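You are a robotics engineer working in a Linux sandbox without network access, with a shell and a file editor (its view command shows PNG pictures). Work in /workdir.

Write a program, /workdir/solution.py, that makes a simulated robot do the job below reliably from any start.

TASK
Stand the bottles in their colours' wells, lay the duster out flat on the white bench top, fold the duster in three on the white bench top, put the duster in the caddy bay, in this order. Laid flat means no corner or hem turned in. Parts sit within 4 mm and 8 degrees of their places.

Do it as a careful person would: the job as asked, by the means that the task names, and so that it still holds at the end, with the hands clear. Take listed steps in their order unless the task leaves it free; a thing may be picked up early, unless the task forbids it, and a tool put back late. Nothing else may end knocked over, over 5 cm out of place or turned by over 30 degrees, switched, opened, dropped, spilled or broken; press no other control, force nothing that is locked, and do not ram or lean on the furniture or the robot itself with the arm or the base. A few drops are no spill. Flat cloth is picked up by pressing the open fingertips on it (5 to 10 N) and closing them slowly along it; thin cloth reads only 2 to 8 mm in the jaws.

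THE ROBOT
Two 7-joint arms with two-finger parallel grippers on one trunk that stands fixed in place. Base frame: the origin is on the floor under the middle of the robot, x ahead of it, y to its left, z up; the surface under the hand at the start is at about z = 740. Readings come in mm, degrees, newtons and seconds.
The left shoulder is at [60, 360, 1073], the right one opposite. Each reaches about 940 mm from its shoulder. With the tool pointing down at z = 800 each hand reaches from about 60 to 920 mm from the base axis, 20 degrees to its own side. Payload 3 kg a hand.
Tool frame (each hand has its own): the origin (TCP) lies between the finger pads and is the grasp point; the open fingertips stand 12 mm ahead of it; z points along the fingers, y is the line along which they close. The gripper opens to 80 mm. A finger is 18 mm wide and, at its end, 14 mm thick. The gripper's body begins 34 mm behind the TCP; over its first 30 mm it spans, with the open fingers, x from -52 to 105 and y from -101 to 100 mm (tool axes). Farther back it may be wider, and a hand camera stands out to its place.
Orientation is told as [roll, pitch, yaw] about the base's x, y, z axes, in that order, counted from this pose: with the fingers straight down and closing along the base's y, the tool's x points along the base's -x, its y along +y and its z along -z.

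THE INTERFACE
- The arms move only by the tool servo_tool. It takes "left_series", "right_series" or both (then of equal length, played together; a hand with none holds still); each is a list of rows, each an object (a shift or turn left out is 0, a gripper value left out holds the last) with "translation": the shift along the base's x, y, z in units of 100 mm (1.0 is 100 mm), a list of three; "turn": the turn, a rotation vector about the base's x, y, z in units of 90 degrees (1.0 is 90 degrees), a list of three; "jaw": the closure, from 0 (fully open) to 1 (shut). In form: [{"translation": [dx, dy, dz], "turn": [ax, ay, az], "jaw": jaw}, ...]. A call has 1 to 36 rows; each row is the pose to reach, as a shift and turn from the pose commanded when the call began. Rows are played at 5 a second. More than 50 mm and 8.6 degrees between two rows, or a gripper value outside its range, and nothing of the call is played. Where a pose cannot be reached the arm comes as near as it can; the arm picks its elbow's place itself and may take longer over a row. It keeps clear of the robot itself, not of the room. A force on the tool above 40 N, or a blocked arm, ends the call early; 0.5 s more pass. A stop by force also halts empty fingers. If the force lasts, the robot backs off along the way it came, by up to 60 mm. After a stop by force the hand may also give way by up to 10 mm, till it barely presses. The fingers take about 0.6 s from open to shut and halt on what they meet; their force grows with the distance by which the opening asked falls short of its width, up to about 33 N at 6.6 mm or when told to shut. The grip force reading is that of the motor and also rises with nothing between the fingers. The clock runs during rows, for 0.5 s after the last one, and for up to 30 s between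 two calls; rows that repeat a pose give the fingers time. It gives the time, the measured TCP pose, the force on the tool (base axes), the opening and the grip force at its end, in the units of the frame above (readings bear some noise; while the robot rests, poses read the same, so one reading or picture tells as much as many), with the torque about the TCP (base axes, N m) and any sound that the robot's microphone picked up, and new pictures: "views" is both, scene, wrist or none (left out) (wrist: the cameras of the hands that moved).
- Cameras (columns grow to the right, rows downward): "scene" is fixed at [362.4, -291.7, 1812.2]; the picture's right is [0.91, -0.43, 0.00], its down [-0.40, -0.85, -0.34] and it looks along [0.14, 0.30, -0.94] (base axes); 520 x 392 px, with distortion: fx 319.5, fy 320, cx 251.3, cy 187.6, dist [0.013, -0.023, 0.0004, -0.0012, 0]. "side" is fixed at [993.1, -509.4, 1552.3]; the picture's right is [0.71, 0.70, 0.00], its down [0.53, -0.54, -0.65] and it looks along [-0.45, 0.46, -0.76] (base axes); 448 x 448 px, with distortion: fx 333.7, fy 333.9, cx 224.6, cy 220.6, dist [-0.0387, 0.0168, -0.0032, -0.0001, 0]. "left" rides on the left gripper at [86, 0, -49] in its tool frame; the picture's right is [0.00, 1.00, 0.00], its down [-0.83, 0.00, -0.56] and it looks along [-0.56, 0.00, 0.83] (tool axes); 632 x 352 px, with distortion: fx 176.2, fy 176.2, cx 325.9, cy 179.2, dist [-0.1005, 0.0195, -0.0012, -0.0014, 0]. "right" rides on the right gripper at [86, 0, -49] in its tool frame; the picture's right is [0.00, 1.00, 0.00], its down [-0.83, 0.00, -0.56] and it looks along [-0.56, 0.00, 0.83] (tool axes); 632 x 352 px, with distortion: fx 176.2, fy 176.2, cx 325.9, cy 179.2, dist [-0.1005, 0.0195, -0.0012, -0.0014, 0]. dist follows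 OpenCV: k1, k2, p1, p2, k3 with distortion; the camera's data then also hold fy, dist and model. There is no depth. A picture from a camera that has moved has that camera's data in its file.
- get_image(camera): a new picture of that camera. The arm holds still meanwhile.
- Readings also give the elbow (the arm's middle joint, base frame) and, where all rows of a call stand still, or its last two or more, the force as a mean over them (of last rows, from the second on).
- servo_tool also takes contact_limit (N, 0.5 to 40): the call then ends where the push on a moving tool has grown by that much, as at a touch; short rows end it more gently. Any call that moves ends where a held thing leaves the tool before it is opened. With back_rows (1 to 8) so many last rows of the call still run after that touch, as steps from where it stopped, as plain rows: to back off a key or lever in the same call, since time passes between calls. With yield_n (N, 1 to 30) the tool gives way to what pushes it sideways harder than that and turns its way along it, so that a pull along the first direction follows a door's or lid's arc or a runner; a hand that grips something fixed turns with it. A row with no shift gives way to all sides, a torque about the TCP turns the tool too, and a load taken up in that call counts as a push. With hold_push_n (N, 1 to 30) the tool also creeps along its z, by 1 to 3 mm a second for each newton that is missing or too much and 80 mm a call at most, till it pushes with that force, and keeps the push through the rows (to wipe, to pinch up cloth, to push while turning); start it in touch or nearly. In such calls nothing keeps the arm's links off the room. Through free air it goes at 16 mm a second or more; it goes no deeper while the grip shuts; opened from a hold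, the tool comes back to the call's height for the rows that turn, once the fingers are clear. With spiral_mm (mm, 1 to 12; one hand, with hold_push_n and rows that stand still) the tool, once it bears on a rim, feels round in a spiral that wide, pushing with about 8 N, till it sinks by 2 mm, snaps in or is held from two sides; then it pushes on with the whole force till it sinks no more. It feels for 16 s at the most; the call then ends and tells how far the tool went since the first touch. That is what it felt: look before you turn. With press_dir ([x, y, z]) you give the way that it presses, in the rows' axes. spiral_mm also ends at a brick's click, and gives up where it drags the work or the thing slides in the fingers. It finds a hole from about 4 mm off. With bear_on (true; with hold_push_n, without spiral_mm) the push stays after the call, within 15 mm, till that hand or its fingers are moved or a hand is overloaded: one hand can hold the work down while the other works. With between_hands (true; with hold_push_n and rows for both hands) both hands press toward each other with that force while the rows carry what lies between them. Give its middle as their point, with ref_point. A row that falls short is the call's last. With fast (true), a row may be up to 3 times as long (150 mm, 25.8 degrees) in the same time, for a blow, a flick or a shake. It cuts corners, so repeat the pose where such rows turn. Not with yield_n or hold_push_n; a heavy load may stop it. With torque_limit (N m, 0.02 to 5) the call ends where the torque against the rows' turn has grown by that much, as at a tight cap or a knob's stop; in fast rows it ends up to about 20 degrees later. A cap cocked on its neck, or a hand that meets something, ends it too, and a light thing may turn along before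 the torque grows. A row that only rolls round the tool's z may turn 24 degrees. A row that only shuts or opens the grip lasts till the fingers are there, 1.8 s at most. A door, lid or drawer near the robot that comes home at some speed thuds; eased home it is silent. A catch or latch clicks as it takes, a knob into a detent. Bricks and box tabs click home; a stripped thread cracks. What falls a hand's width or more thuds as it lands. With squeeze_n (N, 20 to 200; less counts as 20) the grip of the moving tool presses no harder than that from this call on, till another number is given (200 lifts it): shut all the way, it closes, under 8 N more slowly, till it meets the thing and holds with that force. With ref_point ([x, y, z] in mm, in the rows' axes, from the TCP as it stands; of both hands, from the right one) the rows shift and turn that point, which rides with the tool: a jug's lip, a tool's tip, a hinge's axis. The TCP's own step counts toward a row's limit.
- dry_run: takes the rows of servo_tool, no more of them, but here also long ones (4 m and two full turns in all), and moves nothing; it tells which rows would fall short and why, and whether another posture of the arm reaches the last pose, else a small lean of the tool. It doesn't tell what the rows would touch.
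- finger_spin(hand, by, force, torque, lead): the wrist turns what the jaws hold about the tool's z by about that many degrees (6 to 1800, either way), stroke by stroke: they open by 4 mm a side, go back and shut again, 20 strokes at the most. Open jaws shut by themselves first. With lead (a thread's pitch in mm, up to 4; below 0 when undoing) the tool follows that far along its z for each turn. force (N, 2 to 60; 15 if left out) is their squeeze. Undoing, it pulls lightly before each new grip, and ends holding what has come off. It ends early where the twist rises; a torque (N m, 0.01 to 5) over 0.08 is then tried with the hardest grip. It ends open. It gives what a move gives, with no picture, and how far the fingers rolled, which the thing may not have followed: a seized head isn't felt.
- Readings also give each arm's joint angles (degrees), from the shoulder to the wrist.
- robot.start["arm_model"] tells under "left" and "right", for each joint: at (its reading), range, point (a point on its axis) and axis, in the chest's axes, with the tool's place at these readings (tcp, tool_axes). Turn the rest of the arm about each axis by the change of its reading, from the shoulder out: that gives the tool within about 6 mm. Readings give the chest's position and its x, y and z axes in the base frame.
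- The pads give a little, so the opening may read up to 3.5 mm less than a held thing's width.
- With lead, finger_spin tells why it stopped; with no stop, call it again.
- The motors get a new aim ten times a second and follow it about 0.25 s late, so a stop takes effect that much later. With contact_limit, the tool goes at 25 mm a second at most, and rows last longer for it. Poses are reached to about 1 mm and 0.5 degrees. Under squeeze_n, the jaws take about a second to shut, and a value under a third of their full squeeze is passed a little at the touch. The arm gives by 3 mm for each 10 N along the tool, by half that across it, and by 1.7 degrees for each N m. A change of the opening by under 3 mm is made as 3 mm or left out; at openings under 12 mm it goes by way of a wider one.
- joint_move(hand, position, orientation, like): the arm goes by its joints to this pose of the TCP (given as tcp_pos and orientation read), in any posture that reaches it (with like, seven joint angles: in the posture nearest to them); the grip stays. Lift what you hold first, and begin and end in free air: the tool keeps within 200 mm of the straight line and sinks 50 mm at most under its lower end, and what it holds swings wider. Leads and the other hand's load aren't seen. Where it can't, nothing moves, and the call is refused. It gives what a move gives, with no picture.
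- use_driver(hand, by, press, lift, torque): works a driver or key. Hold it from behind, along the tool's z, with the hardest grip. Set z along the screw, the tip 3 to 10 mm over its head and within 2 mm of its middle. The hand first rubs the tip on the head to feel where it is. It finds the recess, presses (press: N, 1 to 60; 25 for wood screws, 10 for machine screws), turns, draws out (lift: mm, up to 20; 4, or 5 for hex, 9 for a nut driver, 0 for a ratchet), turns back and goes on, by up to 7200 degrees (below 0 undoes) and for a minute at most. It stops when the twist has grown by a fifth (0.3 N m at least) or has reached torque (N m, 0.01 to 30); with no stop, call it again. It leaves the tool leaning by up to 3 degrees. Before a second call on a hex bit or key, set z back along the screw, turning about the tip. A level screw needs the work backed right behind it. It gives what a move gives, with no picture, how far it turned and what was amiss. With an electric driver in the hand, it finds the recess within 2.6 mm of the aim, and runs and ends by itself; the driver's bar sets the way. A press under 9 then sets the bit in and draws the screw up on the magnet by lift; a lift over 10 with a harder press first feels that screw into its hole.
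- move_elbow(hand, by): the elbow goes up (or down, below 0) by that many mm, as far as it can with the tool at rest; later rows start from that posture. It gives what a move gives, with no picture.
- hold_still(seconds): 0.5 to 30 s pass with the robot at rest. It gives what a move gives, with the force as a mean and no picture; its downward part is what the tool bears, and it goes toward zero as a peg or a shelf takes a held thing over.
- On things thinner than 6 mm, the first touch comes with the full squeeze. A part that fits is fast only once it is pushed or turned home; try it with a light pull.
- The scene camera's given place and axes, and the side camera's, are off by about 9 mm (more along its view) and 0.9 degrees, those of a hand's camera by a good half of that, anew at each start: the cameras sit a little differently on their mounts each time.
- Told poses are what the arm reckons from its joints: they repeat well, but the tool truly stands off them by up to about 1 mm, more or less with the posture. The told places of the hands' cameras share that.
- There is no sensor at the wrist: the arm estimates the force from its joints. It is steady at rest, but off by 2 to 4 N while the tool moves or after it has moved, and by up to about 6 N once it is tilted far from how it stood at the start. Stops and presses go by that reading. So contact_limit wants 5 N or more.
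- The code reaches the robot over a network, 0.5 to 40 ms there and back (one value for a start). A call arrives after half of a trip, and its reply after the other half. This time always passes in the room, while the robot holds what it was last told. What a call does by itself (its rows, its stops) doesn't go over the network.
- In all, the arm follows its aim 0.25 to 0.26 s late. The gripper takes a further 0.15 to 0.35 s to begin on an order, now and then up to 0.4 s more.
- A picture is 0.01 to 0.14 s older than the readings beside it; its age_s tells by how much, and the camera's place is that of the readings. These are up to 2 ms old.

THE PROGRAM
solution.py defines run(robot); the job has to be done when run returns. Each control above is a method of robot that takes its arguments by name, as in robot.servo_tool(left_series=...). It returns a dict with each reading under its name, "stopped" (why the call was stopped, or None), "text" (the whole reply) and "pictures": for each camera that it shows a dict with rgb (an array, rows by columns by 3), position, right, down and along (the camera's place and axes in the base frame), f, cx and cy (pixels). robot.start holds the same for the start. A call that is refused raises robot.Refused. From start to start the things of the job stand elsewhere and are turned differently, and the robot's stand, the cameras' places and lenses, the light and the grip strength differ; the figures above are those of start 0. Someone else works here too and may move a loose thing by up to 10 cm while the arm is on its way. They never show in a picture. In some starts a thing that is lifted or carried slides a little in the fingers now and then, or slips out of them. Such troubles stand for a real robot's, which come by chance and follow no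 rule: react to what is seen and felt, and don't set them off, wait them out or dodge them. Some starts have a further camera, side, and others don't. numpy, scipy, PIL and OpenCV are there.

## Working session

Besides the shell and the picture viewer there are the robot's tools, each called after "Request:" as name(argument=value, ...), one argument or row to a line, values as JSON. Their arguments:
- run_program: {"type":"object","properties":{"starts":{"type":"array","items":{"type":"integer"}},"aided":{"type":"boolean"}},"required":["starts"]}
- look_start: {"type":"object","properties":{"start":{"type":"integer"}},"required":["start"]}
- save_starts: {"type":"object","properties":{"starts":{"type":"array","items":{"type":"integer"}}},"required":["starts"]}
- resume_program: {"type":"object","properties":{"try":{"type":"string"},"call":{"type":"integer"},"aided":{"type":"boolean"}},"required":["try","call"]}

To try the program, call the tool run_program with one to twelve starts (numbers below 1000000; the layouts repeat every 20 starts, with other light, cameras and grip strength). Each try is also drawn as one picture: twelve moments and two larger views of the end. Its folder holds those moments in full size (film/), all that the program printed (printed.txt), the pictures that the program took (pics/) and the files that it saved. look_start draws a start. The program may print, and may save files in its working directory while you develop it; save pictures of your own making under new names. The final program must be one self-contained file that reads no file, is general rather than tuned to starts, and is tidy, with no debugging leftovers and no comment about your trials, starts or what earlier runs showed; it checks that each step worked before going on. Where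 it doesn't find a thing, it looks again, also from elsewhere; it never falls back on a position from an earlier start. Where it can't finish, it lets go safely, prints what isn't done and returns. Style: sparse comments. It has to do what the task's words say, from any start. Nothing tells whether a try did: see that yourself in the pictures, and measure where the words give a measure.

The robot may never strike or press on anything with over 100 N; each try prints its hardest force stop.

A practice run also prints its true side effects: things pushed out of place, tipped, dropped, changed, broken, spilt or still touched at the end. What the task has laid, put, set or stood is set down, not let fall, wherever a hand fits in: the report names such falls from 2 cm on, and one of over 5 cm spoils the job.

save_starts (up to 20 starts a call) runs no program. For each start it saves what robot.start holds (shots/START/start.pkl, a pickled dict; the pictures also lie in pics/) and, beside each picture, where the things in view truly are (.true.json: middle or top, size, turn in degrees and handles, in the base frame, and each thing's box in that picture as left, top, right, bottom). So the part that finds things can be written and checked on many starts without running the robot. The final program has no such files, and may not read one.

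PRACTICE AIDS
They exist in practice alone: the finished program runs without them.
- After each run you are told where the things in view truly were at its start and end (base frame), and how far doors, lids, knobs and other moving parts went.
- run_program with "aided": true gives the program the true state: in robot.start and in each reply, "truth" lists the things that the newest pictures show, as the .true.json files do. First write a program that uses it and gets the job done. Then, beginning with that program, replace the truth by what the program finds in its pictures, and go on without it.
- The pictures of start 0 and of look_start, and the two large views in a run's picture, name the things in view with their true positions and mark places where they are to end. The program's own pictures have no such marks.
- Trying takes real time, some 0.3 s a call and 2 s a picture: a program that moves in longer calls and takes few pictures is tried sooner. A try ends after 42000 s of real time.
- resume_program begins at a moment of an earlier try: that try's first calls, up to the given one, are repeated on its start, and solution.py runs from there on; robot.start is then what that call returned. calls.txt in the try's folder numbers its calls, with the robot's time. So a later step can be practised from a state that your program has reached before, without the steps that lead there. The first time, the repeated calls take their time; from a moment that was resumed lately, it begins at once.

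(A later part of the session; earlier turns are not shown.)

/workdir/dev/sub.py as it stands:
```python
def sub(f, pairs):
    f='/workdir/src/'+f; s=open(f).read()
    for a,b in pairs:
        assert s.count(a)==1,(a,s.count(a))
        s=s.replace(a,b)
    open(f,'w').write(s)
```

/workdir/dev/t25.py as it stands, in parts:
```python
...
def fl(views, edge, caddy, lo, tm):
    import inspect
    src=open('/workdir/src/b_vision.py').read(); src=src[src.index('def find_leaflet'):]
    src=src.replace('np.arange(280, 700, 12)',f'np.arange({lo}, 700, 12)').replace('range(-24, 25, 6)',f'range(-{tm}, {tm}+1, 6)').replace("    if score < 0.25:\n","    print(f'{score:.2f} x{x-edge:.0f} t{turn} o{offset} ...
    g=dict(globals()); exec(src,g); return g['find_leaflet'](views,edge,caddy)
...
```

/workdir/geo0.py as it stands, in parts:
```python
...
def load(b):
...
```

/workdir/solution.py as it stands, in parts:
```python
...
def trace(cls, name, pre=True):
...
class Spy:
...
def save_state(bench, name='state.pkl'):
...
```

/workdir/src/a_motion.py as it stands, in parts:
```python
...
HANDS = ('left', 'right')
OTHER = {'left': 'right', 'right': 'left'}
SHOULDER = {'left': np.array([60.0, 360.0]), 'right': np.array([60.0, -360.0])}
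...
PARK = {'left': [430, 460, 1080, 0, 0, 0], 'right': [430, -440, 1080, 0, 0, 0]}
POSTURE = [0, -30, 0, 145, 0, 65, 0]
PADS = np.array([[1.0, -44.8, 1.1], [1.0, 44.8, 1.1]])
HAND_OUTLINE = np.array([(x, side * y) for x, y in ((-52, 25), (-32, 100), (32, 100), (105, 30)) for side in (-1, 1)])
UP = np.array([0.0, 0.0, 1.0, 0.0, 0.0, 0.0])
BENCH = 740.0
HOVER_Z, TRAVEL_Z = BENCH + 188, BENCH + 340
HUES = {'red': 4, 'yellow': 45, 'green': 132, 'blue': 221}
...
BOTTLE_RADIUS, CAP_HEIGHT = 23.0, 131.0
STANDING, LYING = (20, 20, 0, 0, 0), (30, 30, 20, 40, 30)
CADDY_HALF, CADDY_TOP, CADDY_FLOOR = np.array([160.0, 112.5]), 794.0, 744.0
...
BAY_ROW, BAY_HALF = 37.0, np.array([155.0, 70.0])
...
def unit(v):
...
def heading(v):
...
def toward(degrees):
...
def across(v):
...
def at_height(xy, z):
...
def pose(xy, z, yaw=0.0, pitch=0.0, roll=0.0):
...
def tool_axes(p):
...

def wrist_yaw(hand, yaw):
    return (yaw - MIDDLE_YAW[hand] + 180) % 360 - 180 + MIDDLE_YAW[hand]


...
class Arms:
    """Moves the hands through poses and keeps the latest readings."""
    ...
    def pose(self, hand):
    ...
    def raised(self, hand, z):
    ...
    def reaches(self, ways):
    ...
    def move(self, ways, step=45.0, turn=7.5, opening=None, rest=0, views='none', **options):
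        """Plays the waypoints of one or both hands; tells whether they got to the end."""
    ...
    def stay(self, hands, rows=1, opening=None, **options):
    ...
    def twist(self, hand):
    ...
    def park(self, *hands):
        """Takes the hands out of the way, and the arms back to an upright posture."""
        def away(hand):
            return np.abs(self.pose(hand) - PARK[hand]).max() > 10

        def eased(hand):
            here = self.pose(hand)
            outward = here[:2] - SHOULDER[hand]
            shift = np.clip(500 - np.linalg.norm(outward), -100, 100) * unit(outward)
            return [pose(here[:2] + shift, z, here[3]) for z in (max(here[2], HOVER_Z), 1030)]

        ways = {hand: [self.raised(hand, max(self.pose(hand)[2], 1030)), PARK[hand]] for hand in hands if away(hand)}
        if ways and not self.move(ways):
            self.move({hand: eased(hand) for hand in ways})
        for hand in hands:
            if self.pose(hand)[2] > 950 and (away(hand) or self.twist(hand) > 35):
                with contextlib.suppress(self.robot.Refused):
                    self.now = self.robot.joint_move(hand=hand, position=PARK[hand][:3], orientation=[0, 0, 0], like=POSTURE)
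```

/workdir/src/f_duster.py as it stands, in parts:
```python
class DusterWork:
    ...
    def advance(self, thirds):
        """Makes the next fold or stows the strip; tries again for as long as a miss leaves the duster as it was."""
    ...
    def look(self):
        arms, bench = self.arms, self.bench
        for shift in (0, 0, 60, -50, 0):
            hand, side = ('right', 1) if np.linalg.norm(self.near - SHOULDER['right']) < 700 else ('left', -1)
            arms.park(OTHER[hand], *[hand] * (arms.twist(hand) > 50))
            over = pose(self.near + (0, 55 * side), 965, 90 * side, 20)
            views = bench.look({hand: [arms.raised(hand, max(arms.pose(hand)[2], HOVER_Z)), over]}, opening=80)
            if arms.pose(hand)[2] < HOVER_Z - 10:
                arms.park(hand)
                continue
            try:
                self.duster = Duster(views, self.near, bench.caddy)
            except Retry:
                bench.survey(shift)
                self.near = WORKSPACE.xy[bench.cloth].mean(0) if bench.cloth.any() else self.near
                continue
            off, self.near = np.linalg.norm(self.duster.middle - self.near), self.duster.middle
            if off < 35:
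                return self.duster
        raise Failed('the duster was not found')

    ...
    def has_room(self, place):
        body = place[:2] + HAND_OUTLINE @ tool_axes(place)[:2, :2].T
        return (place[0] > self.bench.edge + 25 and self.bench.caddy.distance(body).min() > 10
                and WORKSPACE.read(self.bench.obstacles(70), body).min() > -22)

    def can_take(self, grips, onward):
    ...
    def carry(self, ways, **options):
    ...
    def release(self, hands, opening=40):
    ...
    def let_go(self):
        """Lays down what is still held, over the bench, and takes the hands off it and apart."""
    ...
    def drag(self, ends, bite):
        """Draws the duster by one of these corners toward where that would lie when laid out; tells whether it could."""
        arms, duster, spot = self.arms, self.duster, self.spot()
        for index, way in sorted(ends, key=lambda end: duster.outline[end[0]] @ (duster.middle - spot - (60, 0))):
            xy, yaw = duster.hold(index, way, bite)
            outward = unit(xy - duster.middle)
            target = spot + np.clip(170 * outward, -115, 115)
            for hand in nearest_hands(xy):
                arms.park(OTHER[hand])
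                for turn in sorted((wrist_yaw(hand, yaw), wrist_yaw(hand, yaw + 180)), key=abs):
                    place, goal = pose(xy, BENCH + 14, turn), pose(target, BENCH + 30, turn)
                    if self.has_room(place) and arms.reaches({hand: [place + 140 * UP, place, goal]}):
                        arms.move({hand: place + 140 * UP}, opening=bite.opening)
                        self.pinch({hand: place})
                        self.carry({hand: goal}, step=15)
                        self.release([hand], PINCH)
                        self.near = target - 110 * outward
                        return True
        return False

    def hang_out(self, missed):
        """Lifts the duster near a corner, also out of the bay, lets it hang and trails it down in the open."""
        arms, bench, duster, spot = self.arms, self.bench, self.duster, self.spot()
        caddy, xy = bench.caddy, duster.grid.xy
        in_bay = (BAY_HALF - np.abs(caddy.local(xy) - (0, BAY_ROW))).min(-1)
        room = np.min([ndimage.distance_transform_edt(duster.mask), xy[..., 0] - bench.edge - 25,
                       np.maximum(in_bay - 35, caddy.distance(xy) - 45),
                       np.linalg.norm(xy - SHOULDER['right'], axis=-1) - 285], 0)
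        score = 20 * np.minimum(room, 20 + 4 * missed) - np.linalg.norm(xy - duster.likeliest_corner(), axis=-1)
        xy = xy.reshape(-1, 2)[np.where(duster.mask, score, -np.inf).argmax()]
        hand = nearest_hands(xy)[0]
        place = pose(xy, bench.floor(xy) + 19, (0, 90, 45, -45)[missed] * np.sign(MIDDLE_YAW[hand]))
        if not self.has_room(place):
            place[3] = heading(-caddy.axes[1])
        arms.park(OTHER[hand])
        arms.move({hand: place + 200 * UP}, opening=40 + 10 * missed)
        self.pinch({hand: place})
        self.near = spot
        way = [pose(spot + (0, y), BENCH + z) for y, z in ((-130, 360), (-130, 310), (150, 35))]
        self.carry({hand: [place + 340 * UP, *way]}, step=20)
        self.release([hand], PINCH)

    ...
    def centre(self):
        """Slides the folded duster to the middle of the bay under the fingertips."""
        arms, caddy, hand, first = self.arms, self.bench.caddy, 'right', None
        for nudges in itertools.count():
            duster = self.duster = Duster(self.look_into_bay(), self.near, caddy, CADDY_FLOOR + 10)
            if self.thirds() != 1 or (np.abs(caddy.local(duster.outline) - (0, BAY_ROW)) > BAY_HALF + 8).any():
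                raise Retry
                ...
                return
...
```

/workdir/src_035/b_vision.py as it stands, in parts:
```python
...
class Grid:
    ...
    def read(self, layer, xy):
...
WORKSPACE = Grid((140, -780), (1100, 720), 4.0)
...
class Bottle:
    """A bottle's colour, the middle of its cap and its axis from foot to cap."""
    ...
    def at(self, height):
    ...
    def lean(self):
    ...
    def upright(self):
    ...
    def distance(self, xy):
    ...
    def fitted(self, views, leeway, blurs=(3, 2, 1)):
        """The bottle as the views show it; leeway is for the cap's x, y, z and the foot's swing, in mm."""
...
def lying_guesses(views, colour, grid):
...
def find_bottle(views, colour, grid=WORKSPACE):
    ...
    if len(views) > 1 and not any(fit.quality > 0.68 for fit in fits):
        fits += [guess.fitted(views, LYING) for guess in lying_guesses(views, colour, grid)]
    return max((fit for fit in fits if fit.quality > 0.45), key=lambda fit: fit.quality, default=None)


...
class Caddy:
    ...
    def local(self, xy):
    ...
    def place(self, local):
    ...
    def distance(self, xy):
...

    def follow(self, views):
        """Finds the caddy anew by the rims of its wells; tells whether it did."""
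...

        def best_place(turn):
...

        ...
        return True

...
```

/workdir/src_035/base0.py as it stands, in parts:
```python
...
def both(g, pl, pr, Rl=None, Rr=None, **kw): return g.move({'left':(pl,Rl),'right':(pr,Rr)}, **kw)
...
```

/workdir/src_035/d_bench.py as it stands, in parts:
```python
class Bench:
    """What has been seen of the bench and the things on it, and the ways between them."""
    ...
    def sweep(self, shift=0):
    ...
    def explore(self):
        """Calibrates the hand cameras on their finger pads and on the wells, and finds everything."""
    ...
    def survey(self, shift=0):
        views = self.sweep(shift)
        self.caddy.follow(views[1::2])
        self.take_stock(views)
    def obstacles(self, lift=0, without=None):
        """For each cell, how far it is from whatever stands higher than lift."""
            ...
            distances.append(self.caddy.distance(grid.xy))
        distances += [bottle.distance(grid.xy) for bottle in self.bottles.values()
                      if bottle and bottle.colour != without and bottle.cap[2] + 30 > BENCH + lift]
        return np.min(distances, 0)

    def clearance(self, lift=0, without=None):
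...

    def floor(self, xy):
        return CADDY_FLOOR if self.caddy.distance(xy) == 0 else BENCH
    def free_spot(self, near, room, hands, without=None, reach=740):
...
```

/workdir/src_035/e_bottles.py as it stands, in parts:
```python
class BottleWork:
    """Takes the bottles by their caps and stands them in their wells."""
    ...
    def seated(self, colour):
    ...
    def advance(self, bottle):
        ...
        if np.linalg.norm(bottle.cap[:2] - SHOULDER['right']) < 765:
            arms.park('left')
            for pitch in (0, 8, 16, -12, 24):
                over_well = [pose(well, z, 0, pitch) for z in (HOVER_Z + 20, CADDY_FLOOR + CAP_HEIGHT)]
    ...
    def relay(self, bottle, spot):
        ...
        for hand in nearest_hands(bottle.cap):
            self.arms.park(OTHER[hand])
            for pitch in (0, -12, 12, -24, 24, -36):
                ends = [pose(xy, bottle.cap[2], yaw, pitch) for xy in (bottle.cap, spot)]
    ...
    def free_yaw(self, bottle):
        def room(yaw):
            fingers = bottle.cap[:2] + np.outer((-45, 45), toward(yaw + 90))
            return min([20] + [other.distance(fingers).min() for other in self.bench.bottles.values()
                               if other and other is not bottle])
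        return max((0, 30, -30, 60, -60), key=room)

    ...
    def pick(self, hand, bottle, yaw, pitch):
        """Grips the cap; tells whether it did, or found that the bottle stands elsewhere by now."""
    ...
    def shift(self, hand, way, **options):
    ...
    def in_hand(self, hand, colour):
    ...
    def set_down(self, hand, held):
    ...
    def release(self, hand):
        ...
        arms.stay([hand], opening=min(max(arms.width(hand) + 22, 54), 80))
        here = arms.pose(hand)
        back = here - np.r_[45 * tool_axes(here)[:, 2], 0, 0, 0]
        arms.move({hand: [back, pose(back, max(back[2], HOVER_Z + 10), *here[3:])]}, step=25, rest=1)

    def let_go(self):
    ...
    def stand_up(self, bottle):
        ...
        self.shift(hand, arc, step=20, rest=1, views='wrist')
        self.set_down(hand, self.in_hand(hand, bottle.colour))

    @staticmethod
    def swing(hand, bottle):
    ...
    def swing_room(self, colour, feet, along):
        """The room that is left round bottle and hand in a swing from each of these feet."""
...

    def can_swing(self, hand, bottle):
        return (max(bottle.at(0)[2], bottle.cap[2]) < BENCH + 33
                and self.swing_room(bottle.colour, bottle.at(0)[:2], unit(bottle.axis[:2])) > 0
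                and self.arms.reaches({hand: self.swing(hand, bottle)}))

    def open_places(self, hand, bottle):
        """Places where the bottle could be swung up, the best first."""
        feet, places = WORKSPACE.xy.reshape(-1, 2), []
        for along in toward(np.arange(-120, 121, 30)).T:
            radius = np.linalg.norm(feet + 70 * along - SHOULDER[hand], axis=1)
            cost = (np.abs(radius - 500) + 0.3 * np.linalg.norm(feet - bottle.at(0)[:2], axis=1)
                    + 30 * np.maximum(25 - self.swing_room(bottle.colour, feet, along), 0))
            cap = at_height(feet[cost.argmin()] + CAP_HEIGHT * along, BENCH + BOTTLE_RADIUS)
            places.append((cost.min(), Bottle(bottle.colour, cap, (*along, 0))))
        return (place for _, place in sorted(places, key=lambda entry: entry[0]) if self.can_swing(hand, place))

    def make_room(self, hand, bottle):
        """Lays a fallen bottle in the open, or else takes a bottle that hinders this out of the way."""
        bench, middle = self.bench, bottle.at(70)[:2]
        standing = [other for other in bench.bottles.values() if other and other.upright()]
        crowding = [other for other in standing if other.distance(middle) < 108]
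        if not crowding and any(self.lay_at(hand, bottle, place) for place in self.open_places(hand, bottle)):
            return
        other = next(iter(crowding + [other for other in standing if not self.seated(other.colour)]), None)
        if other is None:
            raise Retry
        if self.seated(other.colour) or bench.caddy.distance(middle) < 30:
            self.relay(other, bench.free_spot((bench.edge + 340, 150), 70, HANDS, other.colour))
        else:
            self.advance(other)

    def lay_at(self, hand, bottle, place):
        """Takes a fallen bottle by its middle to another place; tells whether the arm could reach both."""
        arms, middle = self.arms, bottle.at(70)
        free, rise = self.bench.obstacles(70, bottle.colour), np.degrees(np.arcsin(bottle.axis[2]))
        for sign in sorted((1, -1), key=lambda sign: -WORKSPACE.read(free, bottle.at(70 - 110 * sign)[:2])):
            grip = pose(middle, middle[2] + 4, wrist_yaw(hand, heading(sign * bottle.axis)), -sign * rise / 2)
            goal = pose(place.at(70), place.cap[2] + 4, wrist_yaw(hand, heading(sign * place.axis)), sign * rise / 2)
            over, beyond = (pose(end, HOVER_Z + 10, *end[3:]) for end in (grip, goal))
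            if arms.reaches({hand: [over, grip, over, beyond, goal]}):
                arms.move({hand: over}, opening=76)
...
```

```bash
cd /workdir && cp -r src src_045 && cat > dev/p50.py <<'EOF'
from sub import sub
sub('a_motion.py',[
("""HAND_OUTLINE = np.array([(x, side * y) for x, y in ((-52, 25), (-32, 100), (32, 100), (105, 30)) for side in (-1, 1)])
""","""HAND_OUTLINE = np.array([(x, side * y) for x, y in ((-52, 25), (-32, 100), (32, 100), (105, 30)) for side in (-1, 1)])
"""),
("""def wrist_yaw(hand, yaw):""","""def under_hand(p):
    return p[:2] + np.linspace(HAND_OUTLINE[:, None], HAND_OUTLINE, 5).reshape(-1, 2) @ tool_axes(p)[:2, :2].T


def wrist_yaw(hand, yaw):"""),
("""            if self.pose(hand)[2] > 950 and (away(hand) or self.twist(hand) > 35):
                with contextlib.suppress(self.robot.Refused):
                    self.now = self.robot.joint_move(hand=hand, position=PARK[hand][:3], orientation=[0, 0, 0], like=POSTURE)
""","""            if self.pose(hand)[2] > BENCH + 130 and (away(hand) or self.twist(hand) > 35):
                with contextlib.suppress(self.robot.Refused):
                    self.now = self.robot.joint_move(hand=hand, position=PARK[hand][:3], orientation=[0, 0, 0], like=POSTURE)

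    def ready(self, hand):
        self.park(OTHER[hand], *[hand] * (self.twist(hand) > 50))
""")])
sub('f_duster.py',[
("""            arms.park(OTHER[hand], *[hand] * (arms.twist(hand) > 50))
""","""            arms.ready(hand)
"""),
("""        body = place[:2] + HAND_OUTLINE @ tool_axes(place)[:2, :2].T
        return (place[0] > self.bench.edge + 25 and self.bench.caddy.distance(body).min() > 10
                and WORKSPACE.read(self.bench.obstacles(70), body).min() > -22)
""","""        bench = self.bench
        return place[0] > bench.edge + 25 and bench.caddy.distance(under_hand(place)).min() > 10 and bench.off_leaflet(place)
"""),
("""        in_bay = (BAY_HALF - np.abs(caddy.local(xy) - (0, BAY_ROW))).min(-1)
        room = np.min([ndimage.distance_transform_edt(duster.mask), xy[..., 0] - bench.edge - 25,
                       np.maximum(in_bay - 35, caddy.distance(xy) - 45),
""","""        room = np.min([ndimage.distance_transform_edt(duster.mask), xy[..., 0] - bench.edge - 25,
                       np.maximum(caddy.in_bay(xy) - 35, caddy.distance(xy) - 45),
"""),
("""(np.abs(caddy.local(duster.outline) - (0, BAY_ROW)) > BAY_HALF + 8).any():""","""caddy.in_bay(duster.outline).min() < -8:"""),
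])
sub('b_vision.py',[
("""    def follow(self, views):""","""    def in_bay(self, xy):
        return (BAY_HALF - np.abs(self.local(xy) - (0, BAY_ROW))).min(-1)

    def follow(self, views):"""),
("""        fits += [guess.fitted(views, LYING) for guess in lying_guesses(views, colour, grid)]""",
"""        fits += [guess.fitted(views, LYING) for guess in fits[:2] + lying_guesses(views, colour, grid)]"""),
])
sub('d_bench.py',[
("""        views = self.sweep(shift)
        self.caddy.follow(views[1::2])""","""        self.arms.park(*HANDS)
        views = self.sweep(shift)
        self.caddy.follow(views[1::2])"""),
("""    def floor(self, xy):""","""    def off_leaflet(self, place):
        return WORKSPACE.read(self.obstacles(200), under_hand(place)).min() > -22

    def others(self, colour):
        return [bottle for bottle in self.bottles.values() if bottle and bottle.colour != colour]

    def finger_room(self, xy, z, colour):
        \"\"\"How far these points are from the other bottles and, below its top, from the caddy's walls.\"\"\"
        walls = np.maximum(self.caddy.in_bay(xy), self.caddy.distance(xy)).min() if z < CADDY_TOP + 3 else np.inf
        return min([walls] + [other.distance(xy).min() for other in self.others(colour)])

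    def floor(self, xy):"""),
("""        distances += [bottle.distance(grid.xy) for bottle in self.bottles.values()
                      if bottle and bottle.colour != without and bottle.cap[2] + 30 > BENCH + lift]
""","""        distances += [bottle.distance(grid.xy) for bottle in self.others(without) if bottle.cap[2] + 30 > BENCH + lift]
"""),
("""        for hand in hands:
            radius = np.linalg.norm(grid.xy - SHOULDER[hand], axis=-1)""","""        cost[self.caddy.local(grid.xy)[..., 1] < CADDY_HALF[1]] = np.inf
        for hand in hands:
            radius = np.linalg.norm(grid.xy - SHOULDER[hand], axis=-1)"""),
])
s=open('/workdir/src/e_bottles.py').read()
i=s.index("    def can_swing(self")
s=s[:i]+'''    def can_swing(self, hand, bottle):
        way = self.swing(hand, bottle)
        return (max(bottle.at(0)[2], bottle.cap[2]) < BENCH + 33
                and self.swing_room(bottle.colour, bottle.at(0)[:2], unit(bottle.axis[:2])) > 0
                and self.arms.reaches({hand: way + self.retreat(way[-1])}))

    def open_places(self, hand, bottle):
        """Places where the bottle could be swung up, the best first."""
        feet, places = WORKSPACE.xy[self.bench.caddy.local(WORKSPACE.xy)[..., 1] > CADDY_HALF[1]], []
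        for along in toward(np.arange(-120, 121, 30)).T:
            radius = np.linalg.norm(feet + 70 * along - SHOULDER[hand], axis=1)
            cost = (np.abs(radius - 540) + 0.3 * np.linalg.norm(feet - bottle.at(0)[:2], axis=1)
                    + 30 * np.maximum(25 - self.swing_room(bottle.colour, feet, along), 0))
            cap = at_height(feet[cost.argmin()] + CAP_HEIGHT * along, BENCH + BOTTLE_RADIUS)
            places.append((cost.min(), Bottle(bottle.colour, cap, (*along, 0))))
        return (place for _, place in sorted(places, key=lambda entry: entry[0]) if self.can_swing(hand, place))

    def body_grips(self, hand, bottle):
        """Grips across a fallen bottle with room for the fingers: the pose, how far from the foot, and which way round."""
        side, rise = across(unit(bottle.axis[:2])), 90 - bottle.lean()
        for offset, height in itertools.product((0, -9, 9), (70, 90, 45)):
            xy, z = bottle.at(height)[:2] + offset * side, bottle.at(height)[2] + 4
            flare = max(CADDY_TOP - z - 13, 0)
            fingers = [xy + a * bottle.axis[:2] + b * (52 + flare) * side for a in (-9, 9) for b in (-1, -0.75, 0.75, 1)]
            for sign in (1, -1) if abs(rise) < 25 else (np.sign(rise),):
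                grip = pose(xy, z, wrist_yaw(hand, heading(sign * bottle.axis)), -sign * rise / 2)
                if self.bench.finger_room(np.array(fingers), z - 12, bottle.colour) > 4 and self.bench.off_leaflet(grip):
                    yield grip, height, sign

    def crowding(self, place, colour):
        return [other for other in self.bench.others(colour) if other.upright() and other.distance(under_hand(place)).min() < 8]

    def make_room(self, hand, bottle):
        """Lays a fallen bottle in the open, or else rolls it free or takes a bottle that hinders out of the way."""
        grips = list(self.body_grips(hand, bottle))
        crowds = [self.crowding(grip, bottle.colour) for grip, _, _ in grips]
        if free := [grip for grip, crowd in zip(grips, crowds) if not crowd]:
            if any(self.lay_at(hand, bottle, place, *grip) for place in self.open_places(hand, bottle) for grip in free[:2]):
                return
            crowds = [[other] for other in self.bench.others(bottle.colour) if other.upright() and not self.seated(other.colour)]
        if crowds:
            self.clear_away(min(crowds, key=len)[0], bottle)
        else:
            self.roll(hand, bottle)

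    def clear_away(self, other, fallen):
        bench = self.bench
        if self.seated(other.colour) or bench.caddy.distance(fallen.at(70)) < 30:
            self.relay(other, bench.free_spot((bench.edge + 340, 150), 70, HANDS, other.colour))
        else:
            self.advance(other)

    def lay_at(self, hand, bottle, place, grip, height, sign):
        """Takes a fallen bottle by its body to another place; tells whether the arm could reach both."""
        arms = self.arms
        goal = pose(place.at(height), place.cap[2] + 4, wrist_yaw(hand, heading(sign * place.axis)), -grip[4])
        over, beyond = (pose(end, HOVER_Z + 10, *end[3:]) for end in (grip, goal))
        if not arms.reaches({hand: [over, grip, over, beyond, goal]}):
            return False
        arms.move({hand: over}, opening=76)
        arms.move({hand: [grip + 50 * UP, grip]}, step=(5, 2.5), contact_limit=10)
        if arms.pose(hand)[2] > grip[2] + 8:
            self.release(hand)
            self.roll(hand, bottle)
            return True
        self.grip(hand, 2 * BOTTLE_RADIUS)
        self.shift(hand, [over, beyond, goal + 30 * UP], step=30)
        arms.move({hand: goal - 8 * UP}, step=2, contact_limit=6)
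        self.release(hand)
        self.bench.bottles[bottle.colour] = place
        return True

    def roll(self, hand, bottle):
        """Rolls a fallen bottle a little way off what it lies against, under the shut fingertips."""
        arms, bench, colour, middle = self.arms, self.bench, bottle.colour, bottle.at(60)

        def room(side):
            xy = middle[:2] + np.outer((25, 35, 45, 55, 65), side)
            return min(bench.finger_room(xy, BENCH, colour), WORKSPACE.read(bench.clearance(200), xy).min() - 50)

        side = max((across(unit(sign * bottle.axis[:2])) for sign in (1, -1)), key=room)
        top = middle[2] + BOTTLE_RADIUS / np.linalg.norm(bottle.axis[:2])
        touches = [pose(middle[:2] - 5 * side, top + 12, wrist_yaw(hand, yaw)) for yaw in sorted(range(-90, 91, 30), key=abs)]
        crowds = [self.crowding(touch, colour) + self.crowding(touch + pose(30 * side, 0), colour) for touch in touches]
        for touch, crowd in sorted(zip(touches, crowds), key=lambda entry: len(entry[1])):
            over = pose(touch, HOVER_Z + 10, touch[3])
            if bench.off_leaflet(touch) and arms.reaches({hand: [over, touch]}):
                if crowd:
                    return self.clear_away(crowd[0], bottle)
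                arms.move({hand: [over, touch + 25 * UP]}, opening=0, step=(45, 15))
                arms.move({hand: touch - 12 * UP}, step=1.2, contact_limit=5)
                arms.move({hand: [arms.pose(hand) + pose(30 * side, 0), over + pose(30 * side, 0)]}, step=(6, 20), rest=5)
                return None
        raise Retry
'''
open('/workdir/src/e_bottles.py','w').write(s)
sub('e_bottles.py',[
("""            arms.park('left')
""","""            arms.ready('right')
"""),
("""            self.arms.park(OTHER[hand])
""","""            self.arms.ready(hand)
"""),
("""        arms.park(OTHER[hand])
        views = [bench""","""        arms.ready(hand)
        views = [bench"""),
("""            return min([20] + [other.distance(fingers).min() for other in self.bench.bottles.values()
                               if other and other is not bottle])
""","""            return min(20, self.bench.finger_room(fingers, bottle.cap[2], bottle.colour))
"""),
("""        here = arms.pose(hand)
        back = here - np.r_[45 * tool_axes(here)[:, 2], 0, 0, 0]
        arms.move({hand: [back, pose(back, max(back[2], HOVER_Z + 10), *here[3:])]}, step=25, rest=1)
""","""        arms.move({hand: self.retreat(arms.pose(hand))}, step=25, rest=1)

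    @staticmethod
    def retreat(place):
        back = place - np.r_[45 * tool_axes(place)[:, 2], 0, 0, 0]
        return [back, pose(back, max(back[2], HOVER_Z + 10), *place[3:])]
"""),
("""        self.set_down(hand, self.in_hand(hand, bottle.colour))
""","""        self.set_down(hand, self.in_hand(hand, bottle.colour))
        arms.park(hand)
"""),
])
EOF
cd dev && python p50.py && cd .. && cat > src/run_drop.py <<'EOF'
for n in ('roll', 'clear_away'): trace(BottleWork, n)
trace(Bottle, 'fitted', False)
def _tag(name, tag):
    g = getattr(BottleWork, name)
    def w(self, *a, **k):
        G['tags'] = G.get('tags', '') + tag; return g(self, *a, **k)
    setattr(BottleWork, name, w)
for n, t in dict(roll='R', clear_away='C', stand_up='u', insert='I', relay='y', set_down='s', let_go='!').items(): _tag(n, t)
_lay = BottleWork.lay_at
def lay(self, *a):
    r = _lay(self, *a); G['tags'] += 'L' if r else ''; return r
BottleWork.lay_at = lay
NAMES = dict(blue='glass cleaner bottle', red='bath cleaner bottle', yellow='wood polish bottle', green='air freshener bottle')
def topple(work, rng, kind):
    arms, bench, hand = work.arms, work.bench, 'right'; caddy = bench.caddy
    colour = rng.choice(list(HUES)); arms.park('right')
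    if not work.pick(hand, bench.bottles[colour], 0, 0): work.pick(hand, bench.bottles[colour], 0, 0)
    work.carry(hand, colour, caddy.place(caddy.wells[colour] + (0, 110)), 0)
    for _ in range(40):
        if kind == 'bay': foot = caddy.place((rng.uniform(-128, 128), BAY_ROW + rng.uniform(-42, 42)))
        elif kind == 'wall': foot = caddy.place((rng.uniform(-100, 140), 140 + rng.uniform(0, 60)))
        else:
            foot = np.array([rng.uniform(bench.edge + 150, 850), rng.uniform(-300, 250)])
            if not 28 < WORKSPACE.read(bench.clearance(0, colour), foot) < 90: continue
        az = rng.uniform(-180, 180); d = toward(az)
        if kind != 'bay' and foot[0] + 156 * d[0] < bench.edge + 90: continue
        R = Rotation.from_rotvec(np.radians(27) * np.r_[across(d), 0]); yaw, pitch, roll = R.as_euler('ZYX', degrees=True)
        p = at_height(foot, bench.floor(foot) + 14) + R.apply((0, 0, CAP_HEIGHT + 3)); goal = np.r_[p, yaw, pitch, roll]
        if any(o.distance(under_hand(goal) + 25 * d).min() < -5 for o in bench.others(colour)): continue
        if bench.finger_room(foot + 26 * d, 0, colour) < 25: continue
        if not bench.off_leaflet(goal): continue
        way = [arms.raised(hand, 990), pose(goal, 990, *goal[3:]), goal + 60 * UP]
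        if arms.reaches({hand: way + [goal]}): break
    else: raise Retry
    work.shift(hand, way, step=25); arms.move({hand: goal}, step=4, contact_limit=6)
    arms.stay([hand], opening=80); arms.stay([hand], 8); work.release(hand)
    return colour
def run(robot):
    t0 = time.time(); par = __import__('json').load(open('/workdir/dev/par.json'))
    arms = Arms(Spy(robot)); bench = Bench(arms)
    rng = np.random.default_rng(int(robot.start['pictures']['left']['rgb'].sum()) + par['seed'])
    try:
        bench.explore(); save_state(bench)
        work = BottleWork(arms, bench); work.run()
        print('seated', G['n'], G['tags'])
        for kind in par['kinds']:
            colour = None
            try: colour = topple(work, rng, kind)
            except Retry: work.let_go()
            bench.survey(); G['tags'] = ''; n = G['n']
            if colour:
                t = G['spy'].T[NAMES[colour]][1]; b = bench.bottles[colour]
                print(kind, n, colour, bench.caddy.local(t['centre']).round(), t['centre'][2], t['tilt'], b and f'az{heading(b.axis):.0f} q{b.quality:.2f} e{np.linalg.norm(b.at(78) - t["centre"]):.0f}', end=' ')
            work.run(); print('ok', G['tags'], G['n'] - n)
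        arms.park(*HANDS)
    except Failed as e: print('FAILED', e, G['tags'])
    print('real', round(time.time() - t0))
EOF
echo '{"seed":1,"kinds":["wall","bay","open","bay"]}' > dev/par.json && ./build.sh debug run_drop && python -c "
exec(open('solution.py').read())"; rm -f log.txt
```

```text
1706 solution.py
```

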